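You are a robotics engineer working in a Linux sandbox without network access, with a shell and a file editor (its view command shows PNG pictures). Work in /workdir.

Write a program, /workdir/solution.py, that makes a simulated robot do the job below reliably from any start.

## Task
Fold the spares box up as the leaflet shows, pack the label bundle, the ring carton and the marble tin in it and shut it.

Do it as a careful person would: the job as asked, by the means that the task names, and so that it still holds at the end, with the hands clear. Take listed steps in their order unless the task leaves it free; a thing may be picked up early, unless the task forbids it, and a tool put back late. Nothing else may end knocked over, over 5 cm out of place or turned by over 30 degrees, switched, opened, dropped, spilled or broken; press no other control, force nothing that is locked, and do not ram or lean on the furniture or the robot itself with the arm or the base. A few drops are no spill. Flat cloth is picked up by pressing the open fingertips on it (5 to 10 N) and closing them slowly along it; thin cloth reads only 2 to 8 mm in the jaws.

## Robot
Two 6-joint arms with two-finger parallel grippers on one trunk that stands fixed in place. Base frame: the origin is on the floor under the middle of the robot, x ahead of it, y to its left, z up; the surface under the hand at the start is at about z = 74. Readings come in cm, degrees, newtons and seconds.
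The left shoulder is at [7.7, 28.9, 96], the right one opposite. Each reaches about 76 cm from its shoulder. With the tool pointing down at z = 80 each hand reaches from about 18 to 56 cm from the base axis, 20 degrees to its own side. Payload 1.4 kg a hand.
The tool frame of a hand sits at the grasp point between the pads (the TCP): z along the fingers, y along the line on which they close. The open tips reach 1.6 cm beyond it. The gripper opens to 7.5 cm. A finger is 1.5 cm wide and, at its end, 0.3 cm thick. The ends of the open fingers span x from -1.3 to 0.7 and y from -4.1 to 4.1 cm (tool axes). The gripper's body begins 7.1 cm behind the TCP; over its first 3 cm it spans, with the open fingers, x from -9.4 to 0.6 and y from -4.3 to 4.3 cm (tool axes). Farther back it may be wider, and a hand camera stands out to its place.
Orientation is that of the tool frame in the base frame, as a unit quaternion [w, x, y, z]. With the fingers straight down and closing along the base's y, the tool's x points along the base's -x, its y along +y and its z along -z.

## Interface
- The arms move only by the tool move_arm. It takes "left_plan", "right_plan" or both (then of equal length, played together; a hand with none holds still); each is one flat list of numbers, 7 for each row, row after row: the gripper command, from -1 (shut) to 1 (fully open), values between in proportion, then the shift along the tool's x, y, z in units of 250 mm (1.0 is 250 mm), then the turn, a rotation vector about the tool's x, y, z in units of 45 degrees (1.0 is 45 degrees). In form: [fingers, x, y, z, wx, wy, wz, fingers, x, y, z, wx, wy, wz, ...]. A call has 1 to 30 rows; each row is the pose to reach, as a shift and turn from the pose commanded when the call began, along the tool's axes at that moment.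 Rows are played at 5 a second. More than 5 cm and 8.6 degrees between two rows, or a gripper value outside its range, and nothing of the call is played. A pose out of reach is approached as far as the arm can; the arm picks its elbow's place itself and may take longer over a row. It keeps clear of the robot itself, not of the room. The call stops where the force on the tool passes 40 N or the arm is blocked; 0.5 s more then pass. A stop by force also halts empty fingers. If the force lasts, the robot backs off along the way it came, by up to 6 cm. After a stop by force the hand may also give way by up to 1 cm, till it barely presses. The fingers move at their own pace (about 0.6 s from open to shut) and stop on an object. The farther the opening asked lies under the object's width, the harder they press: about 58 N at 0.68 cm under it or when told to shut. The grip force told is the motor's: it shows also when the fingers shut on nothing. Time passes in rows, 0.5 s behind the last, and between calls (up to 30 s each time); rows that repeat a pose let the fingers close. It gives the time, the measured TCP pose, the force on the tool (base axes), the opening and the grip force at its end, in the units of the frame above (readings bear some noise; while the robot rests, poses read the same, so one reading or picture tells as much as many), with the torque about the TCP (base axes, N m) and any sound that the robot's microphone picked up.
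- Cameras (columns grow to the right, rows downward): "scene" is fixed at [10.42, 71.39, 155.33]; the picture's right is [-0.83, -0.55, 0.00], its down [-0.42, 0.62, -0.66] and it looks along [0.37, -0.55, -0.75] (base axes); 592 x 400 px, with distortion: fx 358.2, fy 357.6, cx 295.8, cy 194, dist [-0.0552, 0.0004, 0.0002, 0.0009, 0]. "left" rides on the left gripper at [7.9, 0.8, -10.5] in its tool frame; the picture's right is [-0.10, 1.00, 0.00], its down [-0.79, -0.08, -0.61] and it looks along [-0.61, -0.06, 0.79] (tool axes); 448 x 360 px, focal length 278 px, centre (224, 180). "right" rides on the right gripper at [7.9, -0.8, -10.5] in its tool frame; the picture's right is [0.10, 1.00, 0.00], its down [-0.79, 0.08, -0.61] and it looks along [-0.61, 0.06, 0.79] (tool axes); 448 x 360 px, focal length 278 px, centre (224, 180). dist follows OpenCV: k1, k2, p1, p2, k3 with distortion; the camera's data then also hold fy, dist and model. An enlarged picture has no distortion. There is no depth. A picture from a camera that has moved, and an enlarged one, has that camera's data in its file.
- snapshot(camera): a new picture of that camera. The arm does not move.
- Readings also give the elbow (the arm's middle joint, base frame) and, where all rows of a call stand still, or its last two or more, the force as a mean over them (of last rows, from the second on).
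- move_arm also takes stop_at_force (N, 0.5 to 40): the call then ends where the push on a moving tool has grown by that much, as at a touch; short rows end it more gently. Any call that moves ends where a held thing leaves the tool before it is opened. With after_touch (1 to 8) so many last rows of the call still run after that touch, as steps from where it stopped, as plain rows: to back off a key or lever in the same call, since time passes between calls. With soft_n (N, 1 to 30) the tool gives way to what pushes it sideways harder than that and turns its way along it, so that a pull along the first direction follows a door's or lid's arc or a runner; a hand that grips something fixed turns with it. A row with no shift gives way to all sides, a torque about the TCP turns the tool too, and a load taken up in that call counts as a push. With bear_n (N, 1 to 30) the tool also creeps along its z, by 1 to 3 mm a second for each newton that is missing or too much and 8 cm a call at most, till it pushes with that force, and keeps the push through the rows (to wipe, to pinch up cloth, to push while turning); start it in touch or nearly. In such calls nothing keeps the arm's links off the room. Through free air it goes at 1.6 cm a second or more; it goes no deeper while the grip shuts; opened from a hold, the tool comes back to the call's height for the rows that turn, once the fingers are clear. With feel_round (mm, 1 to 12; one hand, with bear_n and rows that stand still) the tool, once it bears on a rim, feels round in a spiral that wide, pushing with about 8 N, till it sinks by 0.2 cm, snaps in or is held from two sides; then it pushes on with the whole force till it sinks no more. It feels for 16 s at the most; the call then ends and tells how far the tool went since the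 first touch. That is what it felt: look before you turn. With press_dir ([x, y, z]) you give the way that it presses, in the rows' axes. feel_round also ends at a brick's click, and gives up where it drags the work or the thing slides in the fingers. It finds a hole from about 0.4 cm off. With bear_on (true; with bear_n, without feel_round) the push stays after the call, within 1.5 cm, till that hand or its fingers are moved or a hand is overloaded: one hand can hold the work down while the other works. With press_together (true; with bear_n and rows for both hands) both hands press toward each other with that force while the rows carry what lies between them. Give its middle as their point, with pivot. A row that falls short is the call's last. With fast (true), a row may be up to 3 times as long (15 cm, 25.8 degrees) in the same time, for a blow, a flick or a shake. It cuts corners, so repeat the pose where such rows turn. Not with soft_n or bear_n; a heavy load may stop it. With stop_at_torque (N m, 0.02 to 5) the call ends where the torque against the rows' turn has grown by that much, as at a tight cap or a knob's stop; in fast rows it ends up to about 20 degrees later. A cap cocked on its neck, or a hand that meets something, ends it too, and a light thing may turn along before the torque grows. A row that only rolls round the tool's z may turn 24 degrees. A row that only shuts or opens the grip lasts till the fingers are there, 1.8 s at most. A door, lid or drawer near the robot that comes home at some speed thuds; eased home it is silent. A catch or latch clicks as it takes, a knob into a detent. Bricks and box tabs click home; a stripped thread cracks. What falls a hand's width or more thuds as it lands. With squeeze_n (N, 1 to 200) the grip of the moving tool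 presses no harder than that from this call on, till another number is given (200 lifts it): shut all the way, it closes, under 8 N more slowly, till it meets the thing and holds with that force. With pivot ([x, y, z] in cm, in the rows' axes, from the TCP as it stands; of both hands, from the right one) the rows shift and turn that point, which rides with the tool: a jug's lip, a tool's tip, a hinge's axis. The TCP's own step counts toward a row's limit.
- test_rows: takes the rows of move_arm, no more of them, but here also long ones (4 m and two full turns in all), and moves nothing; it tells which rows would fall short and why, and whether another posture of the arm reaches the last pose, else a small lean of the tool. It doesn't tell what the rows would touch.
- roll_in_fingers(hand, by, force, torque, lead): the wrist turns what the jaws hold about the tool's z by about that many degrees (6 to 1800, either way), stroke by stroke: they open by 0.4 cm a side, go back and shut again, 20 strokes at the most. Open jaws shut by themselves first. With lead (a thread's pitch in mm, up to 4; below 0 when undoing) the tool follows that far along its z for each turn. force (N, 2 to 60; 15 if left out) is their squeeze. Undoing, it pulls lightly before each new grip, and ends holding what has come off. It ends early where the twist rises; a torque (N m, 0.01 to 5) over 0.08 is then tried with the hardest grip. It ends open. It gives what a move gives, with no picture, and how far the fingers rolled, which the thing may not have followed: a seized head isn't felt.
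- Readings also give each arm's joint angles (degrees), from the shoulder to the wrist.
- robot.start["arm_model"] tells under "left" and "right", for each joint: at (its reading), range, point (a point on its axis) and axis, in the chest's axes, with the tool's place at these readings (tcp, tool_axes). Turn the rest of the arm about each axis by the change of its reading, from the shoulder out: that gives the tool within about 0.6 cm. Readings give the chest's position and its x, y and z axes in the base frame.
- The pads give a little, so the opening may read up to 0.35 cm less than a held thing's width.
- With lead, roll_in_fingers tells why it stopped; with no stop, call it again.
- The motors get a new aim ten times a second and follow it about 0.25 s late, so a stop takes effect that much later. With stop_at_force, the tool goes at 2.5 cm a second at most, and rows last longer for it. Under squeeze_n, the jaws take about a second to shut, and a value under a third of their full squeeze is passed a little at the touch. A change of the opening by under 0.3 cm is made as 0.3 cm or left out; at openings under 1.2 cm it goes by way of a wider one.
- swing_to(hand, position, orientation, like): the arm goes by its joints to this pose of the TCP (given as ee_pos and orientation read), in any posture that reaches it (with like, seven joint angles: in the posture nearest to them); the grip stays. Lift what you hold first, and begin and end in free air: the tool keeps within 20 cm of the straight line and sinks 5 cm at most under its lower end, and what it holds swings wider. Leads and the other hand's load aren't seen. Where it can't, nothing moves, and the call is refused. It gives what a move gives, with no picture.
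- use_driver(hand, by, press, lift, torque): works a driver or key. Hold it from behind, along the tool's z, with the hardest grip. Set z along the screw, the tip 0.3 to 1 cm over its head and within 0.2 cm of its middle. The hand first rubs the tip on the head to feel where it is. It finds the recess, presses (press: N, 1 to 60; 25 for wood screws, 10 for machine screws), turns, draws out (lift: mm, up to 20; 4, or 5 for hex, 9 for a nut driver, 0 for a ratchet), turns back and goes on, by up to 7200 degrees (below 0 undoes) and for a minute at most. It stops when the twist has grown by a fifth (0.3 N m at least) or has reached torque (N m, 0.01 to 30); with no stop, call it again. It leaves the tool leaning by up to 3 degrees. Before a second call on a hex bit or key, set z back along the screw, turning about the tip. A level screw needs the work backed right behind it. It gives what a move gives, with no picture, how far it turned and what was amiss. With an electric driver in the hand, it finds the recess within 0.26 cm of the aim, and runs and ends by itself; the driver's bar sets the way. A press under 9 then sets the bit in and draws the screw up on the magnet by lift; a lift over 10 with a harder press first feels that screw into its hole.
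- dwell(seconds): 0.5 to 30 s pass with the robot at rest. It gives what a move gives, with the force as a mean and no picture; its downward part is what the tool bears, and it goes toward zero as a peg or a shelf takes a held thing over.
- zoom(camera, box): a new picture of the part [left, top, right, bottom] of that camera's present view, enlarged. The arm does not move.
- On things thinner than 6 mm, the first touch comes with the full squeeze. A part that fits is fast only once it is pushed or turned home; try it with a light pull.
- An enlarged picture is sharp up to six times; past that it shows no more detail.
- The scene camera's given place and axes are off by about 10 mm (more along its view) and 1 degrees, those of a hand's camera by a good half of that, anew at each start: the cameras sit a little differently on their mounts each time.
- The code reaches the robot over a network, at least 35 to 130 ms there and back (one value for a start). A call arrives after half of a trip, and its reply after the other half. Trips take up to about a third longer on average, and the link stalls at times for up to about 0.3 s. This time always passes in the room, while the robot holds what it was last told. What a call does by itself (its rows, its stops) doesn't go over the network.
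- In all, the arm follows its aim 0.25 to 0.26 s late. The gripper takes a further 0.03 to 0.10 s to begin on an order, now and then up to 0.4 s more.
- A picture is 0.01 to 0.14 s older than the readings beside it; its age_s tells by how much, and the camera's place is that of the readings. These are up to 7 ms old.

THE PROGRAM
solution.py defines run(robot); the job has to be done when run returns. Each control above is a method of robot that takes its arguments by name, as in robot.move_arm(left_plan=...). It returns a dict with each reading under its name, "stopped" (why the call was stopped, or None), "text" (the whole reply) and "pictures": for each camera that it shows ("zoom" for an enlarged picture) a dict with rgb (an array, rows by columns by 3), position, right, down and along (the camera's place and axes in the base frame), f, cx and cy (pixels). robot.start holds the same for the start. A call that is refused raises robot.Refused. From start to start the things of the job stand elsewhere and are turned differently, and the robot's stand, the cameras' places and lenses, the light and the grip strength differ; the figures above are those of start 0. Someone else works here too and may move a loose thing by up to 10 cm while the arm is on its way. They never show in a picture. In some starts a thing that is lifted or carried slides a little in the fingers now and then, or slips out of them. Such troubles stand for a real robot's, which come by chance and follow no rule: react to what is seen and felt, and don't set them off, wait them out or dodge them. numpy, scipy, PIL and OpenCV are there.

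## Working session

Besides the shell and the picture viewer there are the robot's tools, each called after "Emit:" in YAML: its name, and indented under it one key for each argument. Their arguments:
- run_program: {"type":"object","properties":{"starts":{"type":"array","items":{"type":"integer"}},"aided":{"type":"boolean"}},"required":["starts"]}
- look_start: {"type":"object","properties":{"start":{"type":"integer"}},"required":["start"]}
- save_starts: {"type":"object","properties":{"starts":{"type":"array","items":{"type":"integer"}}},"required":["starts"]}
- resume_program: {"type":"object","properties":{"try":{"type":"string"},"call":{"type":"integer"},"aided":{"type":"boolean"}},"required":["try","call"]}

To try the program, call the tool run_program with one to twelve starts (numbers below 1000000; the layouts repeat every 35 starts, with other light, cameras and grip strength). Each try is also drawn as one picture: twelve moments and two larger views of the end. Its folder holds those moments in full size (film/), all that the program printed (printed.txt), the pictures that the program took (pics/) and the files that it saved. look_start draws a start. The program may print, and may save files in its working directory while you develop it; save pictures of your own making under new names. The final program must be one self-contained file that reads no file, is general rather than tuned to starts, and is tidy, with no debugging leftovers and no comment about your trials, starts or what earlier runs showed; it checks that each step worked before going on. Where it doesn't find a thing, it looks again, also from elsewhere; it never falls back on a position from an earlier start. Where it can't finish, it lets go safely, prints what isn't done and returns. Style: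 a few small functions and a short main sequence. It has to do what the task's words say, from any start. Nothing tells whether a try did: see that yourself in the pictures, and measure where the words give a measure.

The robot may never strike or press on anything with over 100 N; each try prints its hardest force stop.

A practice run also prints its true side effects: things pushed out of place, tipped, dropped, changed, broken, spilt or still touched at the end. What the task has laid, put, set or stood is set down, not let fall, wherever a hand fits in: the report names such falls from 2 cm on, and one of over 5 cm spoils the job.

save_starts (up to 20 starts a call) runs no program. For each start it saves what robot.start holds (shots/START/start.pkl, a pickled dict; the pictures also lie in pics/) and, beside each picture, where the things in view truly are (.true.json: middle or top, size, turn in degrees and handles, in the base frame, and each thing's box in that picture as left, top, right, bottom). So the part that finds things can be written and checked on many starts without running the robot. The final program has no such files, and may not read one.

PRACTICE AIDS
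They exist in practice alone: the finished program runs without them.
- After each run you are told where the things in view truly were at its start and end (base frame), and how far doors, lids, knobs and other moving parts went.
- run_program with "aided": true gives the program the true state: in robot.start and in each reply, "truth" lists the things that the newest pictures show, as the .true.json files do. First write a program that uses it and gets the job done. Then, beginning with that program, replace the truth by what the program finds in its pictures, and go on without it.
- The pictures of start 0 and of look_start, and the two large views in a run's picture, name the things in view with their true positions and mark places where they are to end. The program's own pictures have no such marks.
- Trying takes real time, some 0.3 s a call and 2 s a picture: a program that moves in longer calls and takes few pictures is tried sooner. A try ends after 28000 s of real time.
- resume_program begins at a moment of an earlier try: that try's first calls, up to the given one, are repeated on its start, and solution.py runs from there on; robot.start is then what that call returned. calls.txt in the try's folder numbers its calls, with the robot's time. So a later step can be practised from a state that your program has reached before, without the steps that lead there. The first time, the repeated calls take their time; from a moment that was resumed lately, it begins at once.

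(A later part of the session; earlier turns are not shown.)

```bash
cd /workdir; cat parts/3_ctl.py parts/8_job.py dev.py
```

```text
# ---------------------------------------------------------------- moving the arms

OPEN = 7.5
TIP = 1.6
MOST_GIVE = 11.8
STIFFNESS = np.array([80.0, 80.0, 80.0, 12.0, 10.0, 10.0])
FLAW_SPREAD = np.array([2, 2, 2, 3.5, 3, 3] + [0.7] * 3 + [0.6] * 3 + [1.2, 1.2, 0.5, 0.4])
Way = namedtuple("Way", "tool width push step", defaults=[np.zeros(3), 1.0])


def way(point, R, width=OPEN, finger=0, push=(0, 0, 0), step=2.5):
    """A waypoint with a fingertip (finger -1 or 1 along the tool's y; 0 for their middle) at a point.

    There the hand is to push with the given force; it gets there in rows of step cm.
    """
    return Way(Frame(R, point - R @ (0, finger * width / 2, TIP)), width, np.asarray(push, float), step)


def pose_in(reply, side):
    w, x, y, z = reply[side + "_orientation"]
    return Frame(Rotation.from_quat([x, y, z, w]).as_matrix(), reply[side + "_ee_pos"])


def outreach(joints):
    return (UPPER_ARM * np.sin(np.radians(joints[1])) + FOREARM * np.sin(np.radians(joints[1] + joints[2] - CRANK))) / 40


def bent(joints, flaws):
    """How far the true joint angles lie from their readings."""
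    return flaws[:6] + np.eye(6)[1] * (0.9 + flaws[15]) * outreach(joints)


def true_tool(side, joints, flaws):
    return Frame(t=flaws[12:15]) @ chain(side, joints + bent(joints, flaws))[0]


class Arm:
    """One arm: its readings, its commanded pose and the flaws that set the true hand apart from the readings.

    The flaws are six joint offsets, the camera's shift and turn on its mount, the arm's shift and its sag.
    """

    def __init__(self, side, start):
        self.side, self.flaws, self.slack = side, np.zeros(len(FLAW_SPREAD)), np.zeros(6)
        self.mount = pose_in(start, side).inv @ stated_camera(start["pictures"][side])
        self.read(start)
        self.restart()

    def read(self, reply):
        self.joints = joints_for(self.side, pose_in(reply, self.side))
        self.width, self.force = reply[self.side + "_gripper_width"], np.array(reply[self.side + "_force"])
        self.holding = reply[self.side + "_grasp_force"] > 2.5 and self.width > 0.12

    def restart(self):
        """Take the present pose as the commanded one."""
        self.command = chain(self.side, self.joints)[0]
        self.goal = Way(self.tool, self.width, np.zeros(3), 1.0)

    @property
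    def tool(self):
        return true_tool(self.side, self.joints, self.flaws)

    @property
    def camera(self):
        return self.tool @ nudged(self.mount, self.flaws[6:12])

    def tip(self, finger=0):
        return self.tool(0, finger * self.width / 2, TIP)

    def unwound(self, route):
        """The route with a waypoint halfway through each big turn, so that the wrist goes the way round that it can."""
        ways = []
        for start, goal in zip([self.goal, *route], route):
            if np.linalg.norm(turned(start.tool.R.T @ goal.tool.R)) > 100:
                halfway = chain(self.side, (joints_for(self.side, start.tool) + joints_for(self.side, goal.tool)) / 2)[0]
                ways.append(goal._replace(tool=Frame(halfway.R, (start.tool.t + goal.tool.t) / 2)))
            ways.append(goal)
        return ways

    def counts(self, route):
        """The number of rows for each leg of a route."""
        legs = [(start.tool.inv @ goal.tool, goal.step) for start, goal in zip([self.goal, *route], route)]
        return [int(max(np.linalg.norm(leg.t), np.linalg.norm(turned(leg.R)) / 2.7) / step) + 1 for leg, step in legs]

    def rows(self, route, counts):
        """Commanded poses that lead along the route, with the joints' friction and give allowed for."""
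        rows, reached = [(self.command, self.goal.width)], self.joints
        for goal, count in zip(route, counts):
            start, self.goal = self.goal, goal
            for share in np.arange(1, count + 1) / count:
                joints = joints_for(self.side, Frame(t=-self.flaws[12:15]) @ start.tool.toward(goal.tool, share))
                joints -= bent(joints, self.flaws)
                self.slack, reached = np.clip(self.slack + (joints - reached) / 0.2, -1, 1), joints
                tool, axes, points = chain(self.side, joints)
                torques = np.cross(axes, tool(0, 0, TIP) - points) @ (start.push + share * (goal.push - start.push)) / 100
                friction = np.array([0.25, 0.3 + 1.1 * outreach(joints), 0.75, 0.8, 0.8, 0.9])
                give = np.degrees(torques / STIFFNESS)
                give *= MOST_GIVE / max(MOST_GIVE, *abs(give), np.linalg.norm(chain(self.side, joints + give)[0].t - tool.t))
                aim = joints + self.slack * friction + give
                aim, last = clear_of_chest(chain(self.side, np.clip(aim, LOWEST + 1, HIGHEST - 1))[0]), rows[-1][0]
                parts = int(max(np.linalg.norm(aim.t - last.t) / 4.9, np.linalg.norm(turned(last.R.T @ aim.R)) / 8.5)) + 1
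                rows += [(last.toward(aim, k / parts), start.width + share * (goal.width - start.width))
                         for k in range(1, parts + 1)]
        return rows[1:]

    def plan(self, rows):
        numbers = []
        for pose, width in rows:
            step = self.command.inv @ pose
            numbers += [np.clip(2 * width / OPEN - 1, -1, 1), *step.t / 25, *turned(step.R) / 45]
        self.command = rows[-1][0]
        return [float(number) for number in numbers]


class Bench:
    """The robot, with what is known of the box: its place and its hinge angles."""

    def __init__(self, robot):
        self.robot, self.box, self.angles, self.locked, self.clicks, self.stopped = robot, None, {}, (), 0, False
        self.left, self.right = Arm("left", robot.start), Arm("right", robot.start)

    def take(self, reply):
        for arm in (self.left, self.right):
            arm.read(reply)
        self.clicks += reply["text"].count("click")
        return reply

    def move(self, arm, *route, **options):
        return self.move_both({arm: arm.unwound(route)}, **options)

    def move_both(self, routes, in_step=False, **options):
        counts = {arm: arm.counts(route) for arm, route in routes.items()}
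        rows = {arm: arm.rows(route, np.max(list(counts.values()), 0) if in_step else counts[arm])
                for arm, route in routes.items()}
        count = max(map(len, rows.values()))
        for first in range(0, count, 30):
            plans = {arm.side + "_plan": arm.plan((own + own[-1:] * count)[first:min(first + 30, count)])
                     for arm, own in rows.items()}
            reply = self.take(self.robot.move_arm(**plans, **options))
            if reply["stopped"] or "short by" in reply["text"]:
                for arm in (self.left, self.right):
                    arm.restart()
                self.stopped = True
                raise Stuck(reply["stopped"] or "a pose was out of reach")

    def work(self, routes):
        """Move the hands in step with card between their fingers; if the card gives way and so ends the call, go on."""
        goals = {arm: [routes.get(arm, [arm.goal])[-1]] * 3 for arm in (self.left, self.right)}
        for attempt in (routes, goals, goals):
            try:
                return self.move_both(attempt, in_step=True)
            except Stuck as why:
                if "held thing" not in str(why):
                    raise
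        raise Stuck("the card keeps leaving the fingers")

    def grip(self, arm, squeeze):
        """Shut the fingers with this force, and wait till they have met something or each other."""
        for attempt in range(4):
            self.move(arm, *[arm.goal._replace(width=0)] * 6, squeeze_n=squeeze)
            if arm.holding or arm.width < 0.12:
                break

    def release(self, arm, by=2.5):
        self.move(arm, *[Way(arm.tool, min(arm.width + by, OPEN))] * 4)

    def recover(self):
        """After a stop the robot's aim is known only roughly: lift the hands and give it a new one."""
        if self.stopped:
            arms, self.stopped = (self.left, self.right), False
            for arm in arms:
                if 0.12 < arm.width < OPEN - 0.3:
                    self.release(arm, 4)
            self.move_both({arm: [Way(Frame(t=max(TABLE + 12 - arm.tip()[2], 0) * UP) @ arm.tool, arm.width)] for arm in arms})
            for arm in arms:
                arm.restart()
                x, y, z, w = Rotation.from_matrix(arm.command.R).as_quat()
                self.take(self.robot.swing_to(hand=arm.side, position=arm.command.t.tolist(), orientation=[w, x, y, z]))

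    def wait(self, seconds):
        return self.take(self.robot.dwell(seconds=seconds))

    def picture(self, camera):
        return self.robot.snapshot(camera=camera)["pictures"][camera]

    def look(self, arm):
        """A picture from a hand's camera, with that camera's true frame and the part that the hand leaves clear."""
        picture = self.picture(arm.side)
        return dict(picture, camera=arm.camera, clear=past_fingers(picture, arm.tool.inv @ arm.camera, arm.width))


# ---------------------------------------------------------------- the job

def retreat(bench):
    """Let go and take both hands clear, whatever has happened."""
    for attempt in range(3):
        try:
            bench.recover()
            return let_go(bench, bench.left, bench.right, height=12)
        except (Stuck, bench.robot.Refused) as why:
            print("While taking the hands clear:", why)


def tried(bench, step, *arguments):
    """Run a step and tell whether it ran through; if not, the hands are taken clear."""
    try:
        step(*arguments)
        bench.recover()
        return True
    except Stuck as why:
        print("A step was broken off:", why)
        retreat(bench)
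        return False


def achieve(bench, what, done, step, expected={}, tries=4):
    """Repeat a step, with a look at the box after each time, till it is seen to be done."""
    for attempt in range(tries):
        if done():
            return
        tried(bench, step)
        if not any(tried(bench, survey, bench, expected) for look in range(2)):
            raise Stuck("the box was lost from sight")
    if not done():
        raise Stuck(f"couldn't {what}")


def crease(bench, name, fold, least, end, expected):
    """Fold a panel so far that it stays at the angle least or more; each time a little farther."""
    def step():
        nonlocal end
        rest = bent_by(bench, name)
        end = min(end + (least + 3 - rest) * 1.5 * (rest > least - 20), 178)
        fold(bench, name, end)

    achieve(bench, f"fold the {name if isinstance(name, str) else name[0]}", lambda: bent_by(bench, name) >= least, step, expected)


def line_up(bench, target):
    """Slide the box to where the next step needs it, unless it lies there."""
    def step():
        slide(bench, {bench.left: (0, 24, 0), bench.right: (0, 0 if bent_by(bench, "front") > 5 else -12, 0)}, bench.box, target)
        bench.box = target
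        let_go(bench, bench.left, bench.right)

    achieve(bench, "slide the box into place", lambda: np.linalg.norm((bench.box.t - target.t) * (1, 0.5, 0)) < 1.3
            and abs(bench.box.yaw - target.yaw) < 4, step)


TRAY_PLACE, LID_PLACE = on_table(37.5, 15, 0), on_table(37.2, 3, 0)


def set_up(bench):
    """Find the blank, clear the table for it, lay it out between the hands and gauge them on it."""
    def needed(points):
        return any(within(bench.box.toward(TRAY_PLACE, share).inv(points), margin).any()
                   for share, margin in ((0, 0), (0.33, 0.8), (0.67, 0.8), (1, 2.8)))

    find_blank(bench)
    park(bench, bench.left)
    gauge(bench, bench.right, 2.5)
    for thing in reversed(THINGS):
        tried(bench, make_room, bench, thing, needed)
    park(bench, bench.right)
    view_blank(bench, bench.left, 0.5)
    lay_out(bench, TRAY_PLACE)
    if not (gauge(bench, bench.left, 2.5) and gauge(bench, bench.right, 0.01)):
        raise Stuck("the hands' cameras don't make out the blank")
    survey(bench)


def fold_sides(bench):
    for s in (-1, 1):
        line_up(bench, TRAY_PLACE)
        crease(bench, ("side", s), fold_side, 80, 157 - 2 * s, {("ear", s, 1): -15, ("ear", s, -1): -15, ("side", s): 84})
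    line_up(bench, TRAY_PLACE)


def fold_ears(bench):
    for e, fold, least, end in ((1, fold_back_ear, 84, 166), (-1, fold_front_ear, 78, 158)):
        for s in (-1, 1):
            crease(bench, ("ear", s, e), fold, least, end, {("ear", s, e): least + 6})


def fold_front(bench):
    achieve(bench, "raise the front wall", lambda: bent_by(bench, "front") > 25, lambda: raise_front(bench), dict(front=42, top=5, inner=0))
    achieve(bench, "crease the front wall's rim", lambda: bent_by(bench, "top", "inner") > 42, lambda: crease_front(bench),
            dict(front=21, top=58, inner=6), 2)
    rolled = dict(front=90, top=88, inner=92)
    achieve(bench, "roll the inner wall in till its tabs click", lambda: bench.clicks >= 2, lambda: roll_front(bench), rolled, 5)
    tried(bench, press_rim, bench)
    bench.angles.update(rolled)
    bench.locked = [*rolled, *[name for s in (-1, 1) for name in (("side", s), ("ear", s, -1))]]
    bench.angles.update({name: 90 for name in bench.locked[3:]})
    survey(bench)


def fold_lid(bench):
    for wing in (("wing", -1), ("wing", 1)):
        line_up(bench, LID_PLACE)
        achieve(bench, "loosen a wing", lambda: bent_by(bench, wing) > 8, lambda: loosen_wing(bench, wing[1]), {wing: 18})
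        crease(bench, wing, fold_lid_panel, 87, 174, {wing: 95})
    crease(bench, "flap", fold_lid_panel, 42, 98, dict(flap=55))
    achieve(bench, "raise the lid", lambda: bent_by(bench, "back", "lid") > 22, lambda: raise_lid(bench), dict(back=33, lid=0))


def pack_things(bench):
    for thing in THINGS:
        achieve(bench, f"pack the {thing.name}", lambda: place_in_box(bench, thing), lambda: pack(bench, thing), tries=6)


def shut_box(bench):
    achieve(bench, "shut the lid", lambda: bent_by(bench, "back", "lid") > 172, lambda: shut_lid(bench), dict(back=88, lid=93, flap=86))


STEPS = {"lay the blank out": set_up, "stand the sides up": fold_sides, "fold the ears in": fold_ears,
         "roll the front wall over": fold_front, "fold the lid up": fold_lid, "pack the three things": pack_things,
         "shut the box": shut_box}


def run(robot):
    bench, open_steps = Bench(robot), list(STEPS)
    try:
        for what, step in STEPS.items():
            step(bench)
            open_steps.remove(what)
    except (Stuck, robot.Refused) as why:
        print(f"Stopped: {why}. Not done: {', '.join(open_steps)}.")
        retreat(bench)
    tried(bench, park, bench, bench.left, bench.right)
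import sys,pickle,numpy as np,cv2,traceback,time
import core; from core import *
np.set_printoptions(precision=2,suppress=True,linewidth=200)
_log=open('log.txt','w')
def log(*a): print(*a,file=_log,flush=True)
def fm(v): return ','.join('%.1f'%x for x in v)
class D: truth={}; verbose=True; last=None; n0=0
def short(n): return ''.join(w[0] for w in n.split())+('d' if n=='lid' else '')
def tru(r):
    T={t['name'].replace('spares box ',''):t for t in r.get('truth',[])}
    if T: D.now=T; D.truth.update(T)
def angs():
    x=D.now.get('spares box'); s=f"[{fm(x['centre'][:2])} {x['yaw']:g}{' T%g'%x['tilt'] if x['tilt'] else ''}] " if x else ''
    ch=[]
    for n,t in D.now.items():
        if 'now' in t and abs(t['now']-D.shown.get(n,0))>0.9: ch.append(short(n)+'=%.0f'%t['now']); D.shown[n]=t['now']
    if s==D.shown.get(0): s=''
    elif s: D.shown[0]=s
    return s+' '.join(ch)
D.shown={}; D.now={}
_take=Bench.take; _mb=Bench.move_both; _pic=Bench.picture; _wait=Bench.wait
def ideal(a):
    j=joints_for(a.side,a.goal.tool); return j-bent(j,a.flaws)
def take(b,r):
    tru(r); D.last=r; _take(b,r)
    for l in r['text'].split('\n'):
        if any(w in l.lower() for w in ('click','thud','sound','crack','heard')): log('SOUND',l[:150])
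    if MOCK:
        for a in (b.left,b.right): a.joints=ideal(a)
    return r
def caller():
    f=sys._getframe(2)
    while f.f_code.co_name in ('move','work'): f=f.f_back
    return f.f_code.co_name[:9]
def mb(b,routes,**k):
    try: told=_mb(b,routes,**k)
    except Stuck as e: log('STUCK',str(e)[:200],[l[-110:] for l in D.last['text'].split('\n') if 'short' in l]); why(b,routes); raise
    if D.verbose and b.box is not None and caller() not in ('survey','park'):
        log(D.n0+b.robot._n,caller(),*[f"{a.side[0]} {fm(b.box.inv(a.tip()))} e{fm(b.box.R.T@(a.tip()-a.goal.tool(0,0,TIP)))} F{','.join('%.0f'%v for v in b.box.R.T@a.force)} w{a.width:.1f}" for a in routes],angs())
    return told
D.rows={}; _plan=Arm.plan
def plan(a,rows): D.rows[a.side]=rows; return _plan(a,rows)
Arm.plan=plan
def why(b,routes):
    import re,coll; m=re.search(r'\(row (\d+): the arm would meet',D.last['text'])
    if not m: return
    P={a.side:(D.rows[a.side][int(m.group(1))-1] if a in routes else D.rows[a.side][-1])[0] for a in (b.left,b.right)}
    log('model gap',coll.dist(*[coll.parts(h,P[h].t,P[h].R,7.5) for h in P]),*[h[0]+' '+fm(P[h].t)+' j'+fm(joints_for(h,P[h])) for h in P])
def pic(b,c):
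    r=b.robot.snapshot(camera=c); tru(r); p=r['pictures'][c]
    D.pics.append(dict(cam=c,pic=p,camera=getattr(b,c).camera if c!='scene' else None,box=b.box,angles=dict(b.angles),truth=dict(D.now),n=D.n0+b.robot._n,hands={a.side:(a.tool,a.width) for a in (b.left,b.right)}))
    x=angs()
    if x and D.verbose: log('  pic',x)
    return p
def wait(b,s):
    r=_wait(b,s)
    if D.verbose: log('wait',angs())
    return r
D.pics=[]
Bench.take=take; Bench.move_both=mb; Bench.picture=pic; Bench.wait=wait
def see(b,tag='',c=(0,0,3),r=20):
    p=D.scene; Y=stated_camera(p).inv(b.box(*c)); u,v=pixels(p,Y); w=p['f']*r/Y[2]
    x=b.robot.zoom(camera='scene',box=[int(max(0,u-w)),int(max(0,v-w*.67)),int(min(592,u+w)),int(min(400,v+w*.67))]); tru(x)
    if not MOCK: D.pics.append(dict(cam='zoom',pic=x['pictures']['zoom'],box=b.box,angles=dict(b.angles),truth=dict(D.truth),n=D.n0+b.robot._n,hands={a.side:(a.tool,a.width) for a in (b.left,b.right)}))
    log('see',tag,angs())
def state(tag=''): log(tag,{short(n):round(t['now']) for n,t in D.truth.items() if abs(t.get('now',0))>.9})
def save(b,tag):
    r=b.robot; b.robot=None; n=D.n0+r._n; pickle.dump((b,D.scene,n,D.truth),open(f'ck_{tag}.pkl','wb')); b.robot=r; log('CK',tag,n)
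def load(robot,path,call=None):
    b,D.scene,n,D.truth=pickle.load(open('/workdir/'+path,'rb')); b.robot=robot; b.stopped=False; b.clicks=getattr(b,"clicks",0); b.locked=getattr(b,"locked",()); D.n0=(call or n)-robot._n; b.take(robot.start); return b
def fresh(robot):
    D.scene=robot.start['pictures']['scene']; tru(robot.start); D.n0=-robot._n; return Bench(robot)
def truebox(b):
    t=D.truth['spares box']; return on_table(*t['centre'][:2],t['yaw'])
def guard(f):
    def run(robot):
        try: f(robot)
        except Exception: log(*[f'{f.name}:{f.lineno}' for f in traceback.extract_tb(sys.exc_info()[2])][1:],repr(sys.exc_info()[1])[:200])
        pickle.dump(D.pics,open('pics.pkl','wb'))
    return run
def mockup(b):
    import os
    b.box=on_table(float(os.environ.get('XC',37.5)),float(os.environ.get('YC',15)),0); park(b,b.left,b.right)
    if not os.environ.get('FF'): core.STIFFNESS[:]=1e9
MOCK=sys.argv[0].endswith('mock.py')

NAMES={'front wall':'front','wall top':'top','inner wall':'inner','back wall':'back','lid':'lid'}
def tname(n):
    w=n.split(); sg=-1 if 'left' in w else 1
    if 'side' in w: return ('side',sg)
    if 'ear' in w: return ('ear',sg,-1 if 'front' in w else 1)
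    if 'wing' in w: return ('wing',sg)
    if 'flap' in w: return 'flap'
    return NAMES.get(n)
def tangles(T=None): return {tname(n):t['now'] for n,t in (T or D.truth).items() if 'now' in t and tname(n)}
def cheat(b,tag=''):
    if MOCK: return
    see(b,tag)
    if not hasattr(b,'off'): b.off=b.box@truebox(b).inv; log('off',fm(b.box.t-truebox(b).t),b.box.yaw-truebox(b).yaw)
    b.box=b.off@truebox(b); b.angles=tangles()

def measure_cheat(b,pics):
    if MOCK: return
    for p in D.pics[-len(pics):]: p['survey']=True
    v=D.verbose; D.verbose=False; x=b.robot.zoom(camera='scene',box=[0,0,592,400]) if False else None
    if not hasattr(b,'off'): b.off=b.box@truebox(b).inv; log('off',fm(b.box.t-truebox(b).t),b.box.yaw-truebox(b).yaw)
    b.box=b.off@truebox(b); b.angles=tangles(); D.now=dict(D.truth); D.verbose=v
    for p,q in zip(D.pics[-len(pics):],pics): p['true']=(b.box,dict(b.angles)); p['pic']=q
    D.shown=dict(D.seen); log(D.n0+b.robot._n,'survey',angs()); D.seen=dict(D.shown)
D.seen={}

def auto(robot,pattern):
    import glob
    def gap(p):
        b=pickle.load(open(p,'rb'))[0]
        return sum(np.abs(a.joints-joints_for(a.side,pose_in(robot.start,a.side))).sum() for a in (b.left,b.right))
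    ps=sorted(glob.glob('/workdir/runs/'+pattern)); p=min(ps,key=gap); log('loaded',p[14:],'%.2f'%gap(p))
    b=load(robot,p[9:]); D.now=dict(D.truth); angs(); D.seen=dict(D.shown); return b

_ft=core.find_thing
def ft(p,t,tol):
    f=_ft(p,t,tol); x=D.now.get(t.name)
    log('  find',t.name[:5],fm([*f.t[:2],f.yaw]) if f else None,'true',fm([*x['centre'],x['yaw'],x['tilt']]) if x else None); return f
core.find_thing=ft
_fp=core.free_place
def fp(*a):
    f=_fp(*a); log('  target',fm(f.t[:2])); return f
core.free_place=fp

_measure=core.measure_box
def nm(k): return k if isinstance(k,str) else k[0][0]+''.join('-+'[v>0] for v in k[1:])
def measure_log(b,pics,expected):
    if MOCK: return
    prior=(b.box,dict(b.angles)); f=_measure(b,pics,expected)
    for p,q in zip(D.pics[-len(pics):],pics): p['pic']=q; p['fit']=(b.box,dict(b.angles)); p['expected']=expected; p['locked']=b.locked
    if 'spares box' not in D.truth:
        log(D.n0+b.robot._n,'survey m%.0f'%f.merit,fm([*b.box.t[:2],b.box.yaw]),*['%s=%.0f'%(nm(k),v) for k,v in b.angles.items() if k in expected or abs(v-prior[1].get(k,0))>6]); return f
    if not hasattr(b,'off'): b.off=b.box@truebox(b).inv; log('off',fm(b.box.t-truebox(b).t),b.box.yaw-truebox(b).yaw)
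    tb=b.off@truebox(b); ta=tangles(); t=D.truth['spares box']
    for p in D.pics[-len(pics):]: p['true']=(tb,ta)
    e=np.r_[tb.inv(b.box.t)[:2],b.box.yaw-tb.yaw]
    log(D.n0+b.robot._n,'survey m%.0f'%f.merit,fm([*b.box.t[:2],b.box.yaw]),*(['ERR',fm(e)] if max(abs(e)/(.6,.6,1.8))>1 else []),*(['T%g'%t['tilt']] if t['tilt'] else []),
        *['%s=%.0f(%+.0f)'%(nm(k),v,b.angles.get(k,0)-v) for k,v in ta.items() if (k in expected and not(k[0]=='ear' and v<0)) or abs(b.angles.get(k,0)-v)>8 or abs(v-D.prev.get(k,0))>15]); D.prev=ta
    return f
D.prev={}
core.measure_box=measure_log
_tried=core.tried
def tried_log(b,step,*a):
    ok=_tried(b,step,*a)
    if not ok: log('NOTE broken off')
    return ok
core.tried=tried_log
def steps(b,first='set_up',last='shut_box'):
    names=[f.__name__ for f in STEPS.values()]
    for n in names[names.index(first):names.index(last)+1]:
        D.verbose=n!='set_up'; getattr(core,n)(b); save(b,n)
```

```bash
cd /workdir; cat parts/6_lid.py parts/7_pack.py; cat full.py res.sh brief.sh last.sh
```

```text
# ---------------------------------------------------------------- the lid

def loosen_wing(bench, s):
    """Hold a wing flat and tip the box up about its crease, so that the wing's edge stays off the table afterwards."""
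    hinge, right = hinge_frame(bench, ("wing", s), 0), bench.right

    def at(angle, width=0, rise=0.0, step=1.2):
        box = hinge @ Frame(turn((0, -angle, 0))) @ hinge.inv @ bench.box
        return way(box(1 - 3 * s, -7.55, 2.8 + rise), box.R @ pointing(180, 13 + 19 * s), width, step=step)

    come_in(bench, right, at(0, 4, 6, 2.5), at(0, 4))
    hold_down(bench, bench.left, (s * 11.4 + 0.5, 22), 180 - 90 * s, 14, 0)
    bench.grip(right, 200)
    bench.move(right, *map(at, (8, 16, 24, 32, 40, 44, 44, 44, 36, 28, 22)))
    let_go(bench, bench.left, height=12)
    bench.move(right, *map(at, (15, 8, 3, 0)))
    let_go(bench, right, height=9)


def fold_lid_panel(bench, name, end):
    """Fold a wing or the flap right over onto the lid, so that it springs back to a little past square."""
    holding, along, *working = {
        ("wing", -1): (((1, 19.5), 190, 15, 0, 38, 80, (-3, 1)), 23, -90, 5.2, 10),
        ("wing", 1): (((-4, 17.5), 350, 16, 0, 15, 65, (3, 1)), -19.7, 90, 4.5, 9),
        "flap": (((-3, 19.5), 150, 16, 0, 35, 80, (0, 4)), -3, -90, 4.2, 10)}[name]
    lever = Lever(bench, bench.left, name, along, 4.45, *working)
    bench.move(bench.left, lever.at(-3, 13, step=3, width=3))
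    hold_down(bench, bench.right, *holding)
    lever.loosen().fold(end)
    let_go(bench, bench.left, bench.right, height=11)


def on_lid(angle, length):
    """A place (inward, up from the back wall's hinge) on the lid when it has swung by this angle; the wall goes first."""
    return (0, CARD / 2) + 5.29 * slope(min(angle, 90)) + length * slope(angle)


def behind_lid(bench, angle, force=2.0, shift=(0, 0), step=1.2):
    """The waypoint at which the shut fingers hold the lid at this angle from outside."""
    hinge, stand_off = hinge_frame(bench, "back", 0), np.interp(angle, (20, 60, 90, 170), (3.0, 1.2, 0.3, CARD / 2))
    u, z = on_lid(angle, np.interp(angle, (20, 55, 90), (13.2, 12.2, 9.0))) - np.interp(angle, (135, 150), (0, 1.5)) * slope(angle) - stand_off * slope(angle + 90) + shift
    forward, up = force * slope(angle + 90)
    R = hinge.R @ pointing(-90, np.interp(angle, (60, 100, 150), (45, 32, 38)))
    return way(hinge(u, 0, z), R, 0, 0, hinge.R @ (forward, 0, up), step)


def on_flap(bench, angle, width=0.0, reach=2.3, step=1.2):
    """The waypoint at which the fingers pinch the folded flap when the lid has swung by this angle."""
    hinge, flap = hinge_frame(bench, "back", 0), angle + bench.angles["flap"]
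    u, z = on_lid(angle, 14.73) + reach * slope(flap)
    return way(hinge(u, 0, z), hinge.R @ pointing(-90, 90 - flap), width, step=step)


def raise_lid(bench):
    """Lift the lid by its flap, then stand it and the back wall up from behind, and let them spring back."""
    left, start = bench.left, max(bench.angles.get("back", 0) + bench.angles.get("lid", 0), 0)
    bench.move(left, on_flap(bench, start, 3.2, 9, 3))
    hold_down(bench, bench.right, (3, -1), 270, 16, 0, 28, 90, (0, 2))
    if start < 10:
        bench.move(left, on_flap(bench, start, 3.2))
        bench.grip(left, 30)
        bench.move(left, *[on_flap(bench, angle) for angle in (12, 24, 36, 48, 48, 36, 26, 20)])
        bench.move(left, *[on_flap(bench, 20, 3.5)] * 3, on_flap(bench, 20, 3.5, 7.5))
    bench.move(left, behind_lid(bench, 13, 0, (-8, 9), 2.5), behind_lid(bench, 13, 0, (-6, 0.5), 2), behind_lid(bench, 13, 0),
               *[behind_lid(bench, angle) for angle in (*range(20, 91, 10), 90)])
    bench.move(left, *[behind_lid(bench, angle, 0) for angle in (75, 60, 45)], behind_lid(bench, 45, 0, (-9, -1), 2), look_down(bench, left, 33))
    let_go(bench, bench.right)


def astride(bench, angle, flap, force=0.0, gap=0.0, shift=(0, 0), step=0.8):
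    """The waypoint at which the right hand has one finger on the lid and the other on its flap, at these angles."""
    hinge, inward = hinge_frame(bench, "back", 0), slope(angle + flap + 90)
    tip = on_lid(angle, 14.73) + 3.0 * slope(angle + flap) - (CARD / 2 + gap) * inward + shift
    span = on_lid(angle, np.interp(flap, (55, 105), (12.5, 10.8))) - CARD / 2 * slope(angle + 90) + shift - tip
    R = hinge.R @ turn((0, bearing(span * (-1, 1)), 0)) @ pointing(-90, 20, 90)
    forward, up = -force * slope(angle) - (0, 1.5 * (shift == (0, 0)))
    return way(hinge(tip[0], 0, tip[1]), R, np.linalg.norm(span), -1, hinge.R @ (forward, 0, up), step)


def backing(bench, force, shift=(0, 0), step=0.8):
    """The waypoint at which the left hand's shut fingers hold the back wall upright."""
    hinge = hinge_frame(bench, "back", 0)
    return way(hinge(shift[0] - 0.45, 0, 4.2 + shift[1]), hinge.R @ pointing(-90, 38), 0, 0, hinge.R @ (force, 0, -0.5 * force), step)


def pressing(bench, angle, force, step=0.8):
    hinge, (u, z) = hinge_frame(bench, "back", 0), on_lid(angle, 12.3) + (0, CARD / 2)
    return way(hinge(u, 0, z), hinge.R @ turn((0, 5, 0)) @ pointing(-90, 20, 90), 5.5, 1, -force * UP, step)


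def shut_lid(bench):
    left, right = bench.left, bench.right
    hold_down(bench, right, (10.5, -3.2, 5.45), 180, 10, 0, 43, 90)
    bench.move(left, behind_lid(bench, 40, 0, (-5, 5), 3), behind_lid(bench, 40, 0, (-3, 0), 2), *[behind_lid(bench, angle) for angle in range(40, 101, 10)])
    bench.move(left, *[behind_lid(bench, angle) for angle in (110, 120, 130, 138)])
    here = right.tool
    bench.move(right, Way(here, 0, np.zeros(3), 0.5), Way(Frame(t=bench.box.R @ (1, -3, 3)) @ here, 0, np.zeros(3), 1),
               Way(Frame(t=bench.box.R @ (0, -10, 8)) @ here, 0, np.zeros(3), 2))
    bench.move(left, *[behind_lid(bench, angle) for angle in (146, 152)])
    bench.move(right, astride(bench, 150, 50, 0, 1, (6, 1.5), 2), astride(bench, 150, 50, 0, 1, (1, 1.5), 1.5), astride(bench, 156, 50, 0, 0.3))
    bench.move(left, behind_lid(bench, 152, 0, (-1, 1.5)), backing(bench, 0, (-3, 4), 1.5), backing(bench, 0, (-3, 0.5), 1.5), backing(bench, 1))
    for angle, flap, force in ((156, 65, 2), (156, 80, 4), (157, 92, 5.5), (159, 104, 7), (163, 104, 7), (167, 102, 6)):
        bench.move_both({left: [backing(bench, force + 1)] * 2, right: [astride(bench, angle, flap, force)] * 2}, in_step=True)
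    bench.move_both({left: [backing(bench, 3)] * 2, right: [astride(bench, 167, 90, 0, 0.5), pressing(bench, 168, 2)]}, in_step=True)
    for angle, force in ((173, 4), (178, 6), (181, 8), (182, 12)):
        bench.move_both({left: [backing(bench, 3)] * 2, right: [pressing(bench, angle, force)] * 2}, in_step=True)
    bench.move_both({left: [backing(bench, 0), backing(bench, 0, (-2, 0))], right: [pressing(bench, 182, 8)] * 2}, in_step=True)
    bench.move(right, pressing(bench, 180, 0), pressing(bench, 172, 0))
    let_go(bench, left, right, height=14)
# ---------------------------------------------------------------- the three things

Thing = namedtuple("Thing", "name length width height tints spot")
THINGS = (Thing("label bundle", 9.2, 3.7, 1.8, [(-4.4, 6.8, -2.4), (2, 0, -2)], (0, 4.2, 180)),
          Thing("ring carton", 7.0, 4.6, 2.1, [(2.2, -3.4, 1.2), (2, -2, 0)], (-4.1, -1.7, 180)),
          Thing("marble tin", 5.5, 5.5, 2.1, [(-3, 0, 3)], (4.0, -1.9, 270)))
LOOKOUTS = ((28, -13, 96, 180, 14, 180), (44, -11, 94, 185, 6, 5), (42, 2, 92, 215, 10, 30), (38, -22, 94, 180, 0, 0),
            (30, -8, 92, 260, 10, 170), (52, -10, 90, 190, 20, 10))
CELL = 0.2
PLAN = np.dstack(np.meshgrid(np.arange(10, 86, CELL), np.arange(-40, 26, CELL), TABLE + 1))
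ROSE = np.array([heading(angle) for angle in range(0, 360, 15)])
GRIP_LEAN = 20


def outline(thing, margin=0.0):
    """Points round a thing's foot, in its own frame."""
    half = np.array([thing.length, thing.width, 0]) / 2 + (margin, margin, 0)
    return ROSE * half if thing.length == thing.width else ROSE / abs(ROSE).max(1, keepdims=True) * half


def from_above(picture, image):
    """An image that goes with a hand's picture, as a plan of the table."""
    return sample(np.float32(image), pixels(picture, picture["camera"].inv(PLAN)))


def find_thing(picture, thing, tolerance):
    """The frame on the table of the patch in the picture that has the thing's colour and outline; None if there is none."""
    light = np.log(blurred(picture["rgb"], 0.7) + 8)
    tinted = from_above(picture, np.all(light @ np.transpose(thing.tints) > 1, -1) * picture["clear"]) > 0.5
    count, patches = cv2.connectedComponents(np.uint8(blurred(tinted, 5) > 0.12))
    eye, body, found = picture["camera"].t, np.r_[outline(thing), outline(thing) + thing.height * UP], [(tolerance, None)]

    def extent(place):
        rays = on_table(*place)(body) - eye
        return ((eye + rays * (TABLE + 1 - eye[2]) / rays[:, 2:]) @ ROSE.T).max(0)

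    for patch in range(1, count):
        cells = PLAN[(patches == patch) & tinted]
        if 0.3 < len(cells) * CELL ** 2 / (thing.length * thing.width) < 2.5:
            seen = np.percentile(cells @ ROSE.T, 99.8, axis=0) + CELL
            for yaw in (20, 65, 110, 155):
                fit = least_squares(lambda place: extent(place) - seen, (*cells.mean(0)[:2], yaw), x_scale=(1, 1, 15))
                found.append((np.sqrt(np.mean(fit.fun ** 2)), on_table(*fit.x)))
    return min(found, key=lambda item: item[0])[1]


def look_for(bench, thing):
    """Find a thing with the right hand's camera, from one lookout after another; gives its place and the picture."""
    for view in LOOKOUTS:
        bench.move(bench.right, way(np.array(view[:3]), pointing(*view[3:]), step=3.5))
        picture = bench.look(bench.right)
        place = find_thing(picture, thing, 0.7)
        if place:
            return place, picture
    raise Stuck(f"the {thing.name} wasn't found")


def look_closely(bench, thing, place, R):
    """Hang the open hand over a thing and give its exact place."""
    bench.move(bench.right, way(place.t + 3 * UP - 8 * R[:, 2], R, step=3))
    seen = find_thing(bench.look(bench.right), thing, 0.55)
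    if seen is None or np.linalg.norm(seen.t - place.t) > 4:
        raise Stuck(f"the {thing.name} isn't where it was seen")
    return seen


def grip_for(arm, thing, place, least=7):
    """The handiest orientation in which the arm can take a thing at this place; None if there is none."""
    def ease(R):
        tool = Frame(t=-arm.flaws[12:15]) @ way(place.t, R).tool
        return min(leeway(arm.side, tool), 16) - 100 * (clear_of_chest(tool).t[0] - tool.t[0]) - 2 * R[1, 0]

    rolls = np.arange(180, 300, 15) if thing.length == thing.width else place.yaw + np.array([0, 180])
    best = max((pointing(roll, GRIP_LEAN, roll + 180) for roll in rolls), key=ease)
    return best if ease(best) + 2 * best[1, 0] > least else None


def room_on_table(picture, thing, place):
    """A plan of how far each spot is from anything seen on the table, apart from this thing."""
    light, seen = from_above(picture, np.log(blurred(picture["rgb"], 1.5) + 8)), from_above(picture, picture["clear"]) > 0.9
    odd = light - np.median(light[seen & (abs(PLAN[..., 1] + 14) < 8)], axis=0)
    taken = seen & (abs(odd @ np.transpose([(6, -6, 0), (0, 6, -6), (0, 1.3, 0)])).max(-1) > 1)
    taken &= np.any(abs(place.inv(PLAN)[..., :2]) > (thing.length / 2 + 2, thing.width / 2 + 2), -1)
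    return cv2.distanceTransform(np.uint8(blurred(taken, 2) < 0.6), cv2.DIST_L2, 3) * CELL


def lies_well(bench, thing, place, needed, margin=0.0):
    """Whether the thing is off the spots that the box needs, and can be gripped."""
    return not needed(place(outline(thing, margin))) and grip_for(bench.right, thing, place, 9 + 7 * margin) is not None


def free_place(bench, thing, place, picture, needed):
    """The nearest place on the bare table where the thing lies well."""
    room, corners = room_on_table(picture, thing, place), place(outline(thing))
    shifts = np.array([(x, y, 0) for x in range(-20, 15) for y in range(-18, 15)])
    shifts = shifts[np.all((place.t + shifts)[:, :2] > (min(place.t[0], 33) - 0.1, min(place.t[1], -17) - 0.1), 1)]
    shifts = shifts[np.linalg.norm(shifts, axis=1) > 2.9]
    there, halfway = (sample(room, (corners + share * shifts[:, None] - PLAN[0, 0]) / CELL).min(1) for share in (1, 0.5))
    costs = np.linalg.norm(shifts, axis=1) - 5 * np.minimum(there, 2.5) - 8 * np.minimum(halfway, 1)
    targets = (Frame(t=shift) @ place for shift in shifts[np.argsort(costs)])
    return next((target for target in targets if lies_well(bench, thing, target, needed, 0.8)), place)


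def drag(bench, thing, place, target):
    """Draw a thing over the table under the shut fingers."""
    def posture(arm, point):
        return reaching(arm, point, 275, margin=12)

    place = look_closely(bench, thing, place, posture(bench.right, place.t + 2 * UP))
    spot = place.R.T @ heading(bearing(place.t - SHOULDER["right"])) * 0.9 + thing.height * UP
    slide(bench, {bench.right: spot}, place, Frame(place.R, target.t), posture, 5)


def make_room(bench, thing, needed):
    """Draw a thing to where it lies well, unless it does already; gives its place."""
    for attempt in range(4):
        place, picture = look_for(bench, thing)
        if lies_well(bench, thing, place, needed):
            return place
        drag(bench, thing, place, free_place(bench, thing, place, picture, needed))
    raise Stuck(f"the {thing.name} couldn't be drawn clear")


def pick(bench, thing, place):
    """Grip a thing gently; gives the hand's orientation."""
    arm = bench.right
    place = look_closely(bench, thing, place, grip_for(arm, thing, place))
    R, width = grip_for(arm, thing, place), min(thing.width + 2.6, OPEN)
    if R is None:
        raise Stuck(f"the {thing.name} is out of reach")
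    bench.move(arm, way(place.t + 3.5 * UP, R, width), *[way(place.t, R, width, push=-2 * UP, step=0.9)] * 2)
    if arm.tip()[2] > TABLE + 1.1:
        raise Stuck(f"a finger came down on the {thing.name}")
    bench.move(arm, way(place.t, R, width))
    bench.grip(arm, 10)
    if abs(arm.width - thing.width) > 0.8:
        raise Stuck(f"the {thing.name} isn't in the fingers")


def put(bench, thing):
    """Carry the gripped thing over the wall, set it down on the box's floor and let it go."""
    arm, (x, y, roll) = bench.right, thing.spot
    spot, R = bench.box(x, y, CARD), bench.box.R @ pointing(roll, GRIP_LEAN, roll + 180)
    bench.move(arm, Way(Frame(t=7.6 * UP) @ arm.goal.tool, 0, step=1.6), way(spot + 7.2 * UP, R, 0, step=2))
    bench.move(arm, way(spot + 1.5 * UP, R, 0, step=1.2), *[way(spot, R, 0, push=-2 * UP, step=0.5)] * 3)
    width = arm.width + 1.3
    bench.move(arm, *[way(spot, R, width)] * 4, way(spot + 3 * UP, R, width, step=1), way(spot + 9 * UP, R, width))


def place_in_box(bench, thing):
    """Look into the box; gives the thing's place there (box frame), or None if it isn't inside."""
    bench.move(bench.right, way(bench.box(-3, -2, 11), bench.box.R @ pointing(195), step=3))
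    place = find_thing(bench.look(bench.right), thing, 0.7)
    inside = place and np.all(abs(bench.box.inv(place(outline(thing)))[:, :2] - (0, 0.6)) < (9.2, 7.0))
    return bench.box.inv @ place if inside else None


def pack(bench, thing):
    def needed(points):
        return within(bench.box.inv(points), 2.5)[0].any() and not within(bench.box.inv(points))[0].all()

    park(bench, bench.left)
    pick(bench, thing, make_room(bench, thing, needed))
    put(bench, thing)


import sys; sys.path.insert(0,'/workdir')
from dev import *
@guard
def run(robot):
    b=fresh(robot); steps(b); park(b,b.left,b.right); state()
# res.sh PATTERN FIRST [LAST]
cat > /workdir/solution.py <<X
import sys; sys.path.insert(0,'/workdir')
from dev import *
@guard
def run(robot):
    b=auto(robot,'$1'); steps(b,'$2','${3:-shut_box}'); park(b,b.left,b.right); state()
X
# brief.sh N: key lines of the last N runs
for d in $(ls -d /workdir/runs/* | tail -${1:-1}); do echo "== $d"; grep -E "survey m|STUCK|SOUND|CK|Stuck|Error|^off|^ \{|NOTE|target" $d/log.txt | cut -c1-${2:-150} | sed 's/ survey//' | tr '\n' '|'; echo; cat $d/printed.txt | cut -c1-130; done
d=$(ls -d /workdir/runs/* | tail -1); cat $d/log.txt
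if [ -n "$1" ]; then python3 /workdir/mont.py $1 $2 $(ls $d/pics/*.png | grep -v '/000_' | tail -n ${3:-12}); fi
```

```bash
cd /workdir; cat parts/4z_survey.py; sed -n 1,80p parts/2_vis.py; ls runs | tail -30
```

```text
# ---------------------------------------------------------------- measuring the half-folded box

class View:
    """A hand's picture as maps of how clear its edges are and which way they run, blurred more and less."""

    def __init__(self, picture):
        rgb = blurred(picture["rgb"], 0.9)
        paper = (rgb[..., 2] > 0.86 * rgb[..., 1]) & (rgb[..., 1] > 1.3 * np.median(rgb[..., 1]))
        usable = picture["clear"] * (1 - 0.7 * cv2.dilate(np.float32(paper), np.ones((9, 9))))
        down, across = np.gradient(np.log(rgb + 12), axis=(0, 1))
        doubled = ((across + 1j * down) ** 2).mean(-1)
        doubled /= abs(doubled) + 0.03 ** 2
        layers = np.float32(np.dstack([doubled.real, doubled.imag]))
        self.picture, self.camera = picture, picture["camera"]
        self.maps = {blur: np.dstack([gain * (blurred(layers * usable[..., None], blur) - blurred(layers * usable[..., None], blur + 5)), usable])
                     for blur, gain in ((FINE, 1.6), (COARSE, 4.0))}

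    def expected_edges(self, box, angles, frames, blur):
        """Short pieces (from, to; box frame) of the edges that this view should show, weighted so that no line counts twice."""
        camera, bends = box.inv @ self.camera, np.array([angles.get(name, 0) for name in PANELS])
        ends = np.array([place_points(frames, EDGE_PANEL, EDGE_POINT + k * np.cross(UP, EDGE_NORMAL)) for k in (0, 0.5)])
        weights = np.where(EDGE_BEYOND < 0, 1, np.interp(bends[EDGE_PANEL], (15, 45), (0, 1)))
        at, ahead = np.complex64(pixels(self.picture, camera.inv(ends)) @ (1, 1j))
        shown = (weights > 0) & (abs(at - (224 + 135j)) < 270) & (card_depth(frames, camera.t, ends[0], -0.1) > 0.993)
        at, run, weights = at[shown], (ahead - at)[shown] + 1e-6, np.float32(weights[shown])
        apart = (at[:, None] - at) / run
        crowd = np.maximum(1 - abs(apart.real), 0) * np.maximum(1 - abs(apart.imag * run) / (2 * blur + 3.5), 0) @ weights
        return ends[0, shown], ends[1, shown], weights / np.maximum(crowd, 1)

    def support(self, edges, R, t, blur):
        """How many pixels of these edges the picture shows, for each place (R, t) of the box."""
        R, t = self.camera.R.T @ R, self.camera.inv(t)
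        at, ahead = (pixels(self.picture, part @ R.swapaxes(-1, -2) + t[:, None]) for part in edges[:2])
        run, seen = (ahead - at) @ (1, 1j) + 1e-6, sample(self.maps[blur], at)
        return (-(seen[..., :2] @ (1, 1j) * run.conj() / run).real - 0.13 * seen[..., 2]) * abs(run) @ edges[2]


FINE, COARSE = 1.2, 4
RANGES = {"side": (-6, 97), "ear": (-45, 110), "wing": (-6, 112)}
NEXT_HINGE = {"front": "top", "top": "inner", "back": "lid"}


def possible(angles):
    return all(np.clip(angle, *RANGES.get(name[0], (-6, 99))) == angle for name, angle in angles.items())


class Fit:
    """A guess at the box's place and hinge angles, to be improved against views of it."""

    def __init__(self, pictures, box, angles):
        self.views, self.box, self.angles, self.first = [View(picture) for picture in pictures], box, angles, angles

    def score(self, angles, blur, places=None):
        frames, places = folded(angles), places or (self.box.R[None], self.box.t[None])
        doubt = 0.8 * sum(min(abs(angle - self.first.get(name, 0)), 25) for name, angle in angles.items())
        return sum(view.support(view.expected_edges(self.box, angles, frames, blur), *places, blur) for view in self.views) - doubt

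    def shift(self, reach, twist, count, blur):
        grid = np.stack(np.meshgrid(*[np.linspace(-1, 1, count)] * 2, np.linspace(-1, 1, count // 2 | 1)), -1).reshape(-1, 3)
        R, t = turn(np.outer(twist * grid[:, 2], UP)) @ self.box.R, self.box.t + grid * (reach, reach, 0)
        parts = np.array_split(np.arange(len(grid)), len(grid) // 2000 + 1)
        scores = np.concatenate([self.score(self.angles, blur, (R[part], t[part])) for part in parts])
        best = np.argmax(scores - 40 * (blur == COARSE) * np.linalg.norm(grid, axis=1))
        self.box = Frame(R[best], t[best])

    def aim(self):
        """Let each camera turn a little, as its place is known only roughly."""
        swings = np.array([(i, j, 0) for i in range(-4, 5) for j in range(-4, 5)]) * 0.3
        for view in self.views:
            edges, stated = view.expected_edges(self.box, self.angles, folded(self.angles), FINE), view.picture["camera"]
            view.camera, turns = stated, stated.R @ turn(swings) @ stated.R.T
            scores = view.support(edges, turns @ self.box.R, turns @ (self.box.t - stated.t) + stated.t, FINE)
            view.camera = Frame(turns[np.argmax(scores - 20 * (swings ** 2).sum(1))].T @ stated.R, stated.t)

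    def bend(self, changes, blur, *names):
        """Try these changes of a hinge's angle; a second hinge goes the other way."""
        guesses = [{**self.angles, **{name: self.angles.get(name, 0) + sign * change for name, sign in zip(names, (1, -1))}}
                   for change in changes]
        self.angles = max(filter(possible, guesses), key=lambda guess: self.score(guess, blur)[0], default=self.angles)

    def improve(self, worked, loose, reach):
        self.shift(reach, min(2.5 * reach, 20), int(3.4 * reach) | 1, COARSE)
        self.shift(0.6, 2, 7, FINE)
        for name in worked:
            self.bend(np.arange(-120, 121, 4), COARSE, name)
        for changes, blur in ((np.arange(-15, 16, 3), COARSE), (np.arange(-4, 5), FINE)):
            for name in loose:
                self.bend(changes, blur, name)
                if name in NEXT_HINGE and name in worked:
                    self.bend(2 * changes, blur, name, NEXT_HINGE[name])
            self.shift(0.45, 1, 7, FINE)
            self.aim()
        self.merit = self.score(self.angles, FINE)[0]
        return self


def measure_box(bench, pictures, expected):
    """Update the box's place and hinge angles; the hinges in expected have been worked on and may stand anyhow."""
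    loose = [name for name in PANELS if name in expected or (abs(bench.angles.get(name, 0)) > 3 and name not in bench.locked)]
    fits = []
    for reach in (4, 12):
        for guess in (expected, {})[:1 + bool(expected)]:
            fits.append(Fit(pictures, bench.box, {**bench.angles, **guess}).improve(expected, loose, reach))
            fits[-1].merit += 15 * (guess is expected)
        best = max(fits, key=lambda fit: fit.merit)
        if best.merit > 450:
            break
    if best.merit < 250:
        raise Stuck("the box isn't made out in the pictures")
    bench.box, bench.angles = best.box, best.angles
    return best


def look_down(bench, arm, y):
    """The waypoint from which a hand's camera looks down on the box, from beyond its own end."""
    point, s = bench.box(0, y, 17), 1 if arm.side == "left" else -1
    return way(point, reaching(arm, point, bench.box.yaw + 180 - 80 * s, bearing(bench.box(6, y - 10 * s, 0) - point) if s > 0 else None, 16), 0, step=3)


def survey(bench, expected={}):
    """Look at the box with both hands' cameras, and update its place and hinge angles."""
    views = {bench.left: 33 if bench.box.t[1] < 9 else 18, bench.right: -14}
    bench.move_both({arm: arm.unwound([look_down(bench, arm, y)]) for arm, y in views.items()})
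    measure_box(bench, [bench.look(arm) for arm in views], expected)


# ---------------------------------------------------------------- the box's shape

CARD = 0.27
Panel = namedtuple("Panel", "parent hinge axis corners")


def both(corners):
    """Complete the corners of a panel that is symmetric about the box's middle line."""
    return corners + [(-x, y) for x, y in reversed(corners)]


def box_panels():
    """The blank's panels in flat box coordinates, each after its parent; -1 is the near side."""
    panels = {
        "floor": Panel(None, (0, 0), (1, 0), both([(10.15, -7.9), (10.15, 7.9)])),
        "front": Panel("floor", (0, -7.9), (-1, 0), both([(10.2, -13.23), (10.2, -7.9)])),
        "top": Panel("front", (0, -13.23), (-1, 0), both([(9.95, -13.92), (9.95, -13.23)])),
        "inner": Panel("top", (0, -13.92), (-1, 0), both(
            [(3.9, -19.1), (4.1, -19.4), (7.1, -19.4), (7.3, -19.1), (9.7, -19.1), (9.93, -13.92)])),
        "back": Panel("floor", (0, 7.9), (1, 0), both([(10.1, 7.9), (10.1, 13.19)])),
        "lid": Panel("back", (0, 13.19), (1, 0), both([(9.7, 13.19), (9.7, 27.92)])),
        "flap": Panel("lid", (0, 27.92), (1, 0), both([(9.3, 27.92), (8.3, 32.35)])),
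    }
    ear = [(10.4, 7.57), (15.3, 7.57), (15.3, 11.5), (14.3, 13.45), (10.4, 13.45)]
    wing = [(9.7, 13.7), (11.3, 14.6), (12.8, 16.3), (14.15, 18.6), (14.15, 25.4), (9.7, 27.2)]
    for s in (-1, 1):
        side = [(10.15, -7.57), (15.45, -7.57), (15.45, 7.57), (10.15, 7.57)]
        panels["side", s] = Panel("floor", (s * 10.15, 0), (0, -s), [(s * x, y) for x, y in side][::s])
        panels["wing", s] = Panel("lid", (s * 9.7, 0), (0, -s), [(s * x, y) for x, y in wing][::s])
        for e in (-1, 1):
            panels["ear", s, e] = Panel(("side", s), (0, e * 7.57), (e, 0), [(s * x, e * y) for x, y in ear][::s * e])
    return panels


PANELS = box_panels()


def folded(angles):
    """For each panel, the frame that takes its flat coordinates to where these hinge angles put it."""
    frames = {None: Frame()}
    turns = turn([angles.get(name, 0) * np.array([*panel.axis, 0.0]) for name, panel in PANELS.items()])
    for (name, panel), R in zip(PANELS.items(), turns):
        pivot = np.array([*panel.hinge, CARD / 2])
        frames[name] = frames[panel.parent] @ Frame(R, pivot - R @ pivot)
    return np.array([frames[name].R for name in PANELS]), np.array([frames[name].t for name in PANELS])


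def bounds(corners):
    """The eight lines (outward normal, offset) that bound a panel, taken as convex."""
    hull = cv2.convexHull(np.float32(corners))[:, 0]
    sides = np.roll(hull, -1, axis=0) - hull
    outward = np.c_[sides[:, 1], -sides[:, 0]] / np.linalg.norm(sides, axis=1)[:, None]
    return np.resize(np.c_[outward, (hull * outward).sum(1)], (8, 3)).T


BOUNDS = np.array([bounds(panel.corners) for panel in PANELS.values()])


def within(points, margin=0.0):
    """For each panel, which flat points lie in it when it is grown by a margin."""
    return (points[..., :2] @ BOUNDS[:, :2] - BOUNDS[:, 2:]).max(-1) < margin


def panel_edges(step=0.5):
    """Points along the cut edges and creases: their panel, the panel beyond (-1 for none), flat place and outward normal."""
    found = []
    for number, panel in enumerate(PANELS.values()):
        corners = np.array(panel.corners)
        for a, b in zip(corners, np.roll(corners, -1, axis=0)):
            length = np.linalg.norm(b - a)
            count, normal = round(length / step), np.array([b[1] - a[1], a[0] - b[0]]) / length
            found += [(number, *(a + (b - a) * (k + 0.5) / count), CARD / 2, *normal, 0) for k in range(count if length > 0.5 else 0)]
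    owners, points, normals = np.array(found)[:, 0].astype(int), np.array(found)[:, 1:4], np.array(found)[:, 4:]
    beyond = within(points + 0.05 * normals) & (np.arange(len(PANELS))[:, None] != owners)
    beyond = np.where(beyond.any(0), beyond.argmax(0), -1)
    return [part[beyond < owners] for part in (owners, beyond, points, normals)]


EDGE_PANEL, EDGE_BEYOND, EDGE_POINT, EDGE_NORMAL = panel_edges()

099_start4
100_start4
101_start12
102_start12
103_start12
104_start12
105_start12
106_start12
107_start12
108_start12
109_start1
109_start10
109_start11
109_start2
110_start1
110_start10
110_start2
111_start2
112_start1
113_start0
113_start2
114_start0
114_start1
114_start10
114_start12
114_start17
114_start2
115_start17
116_start1
117_start17
```

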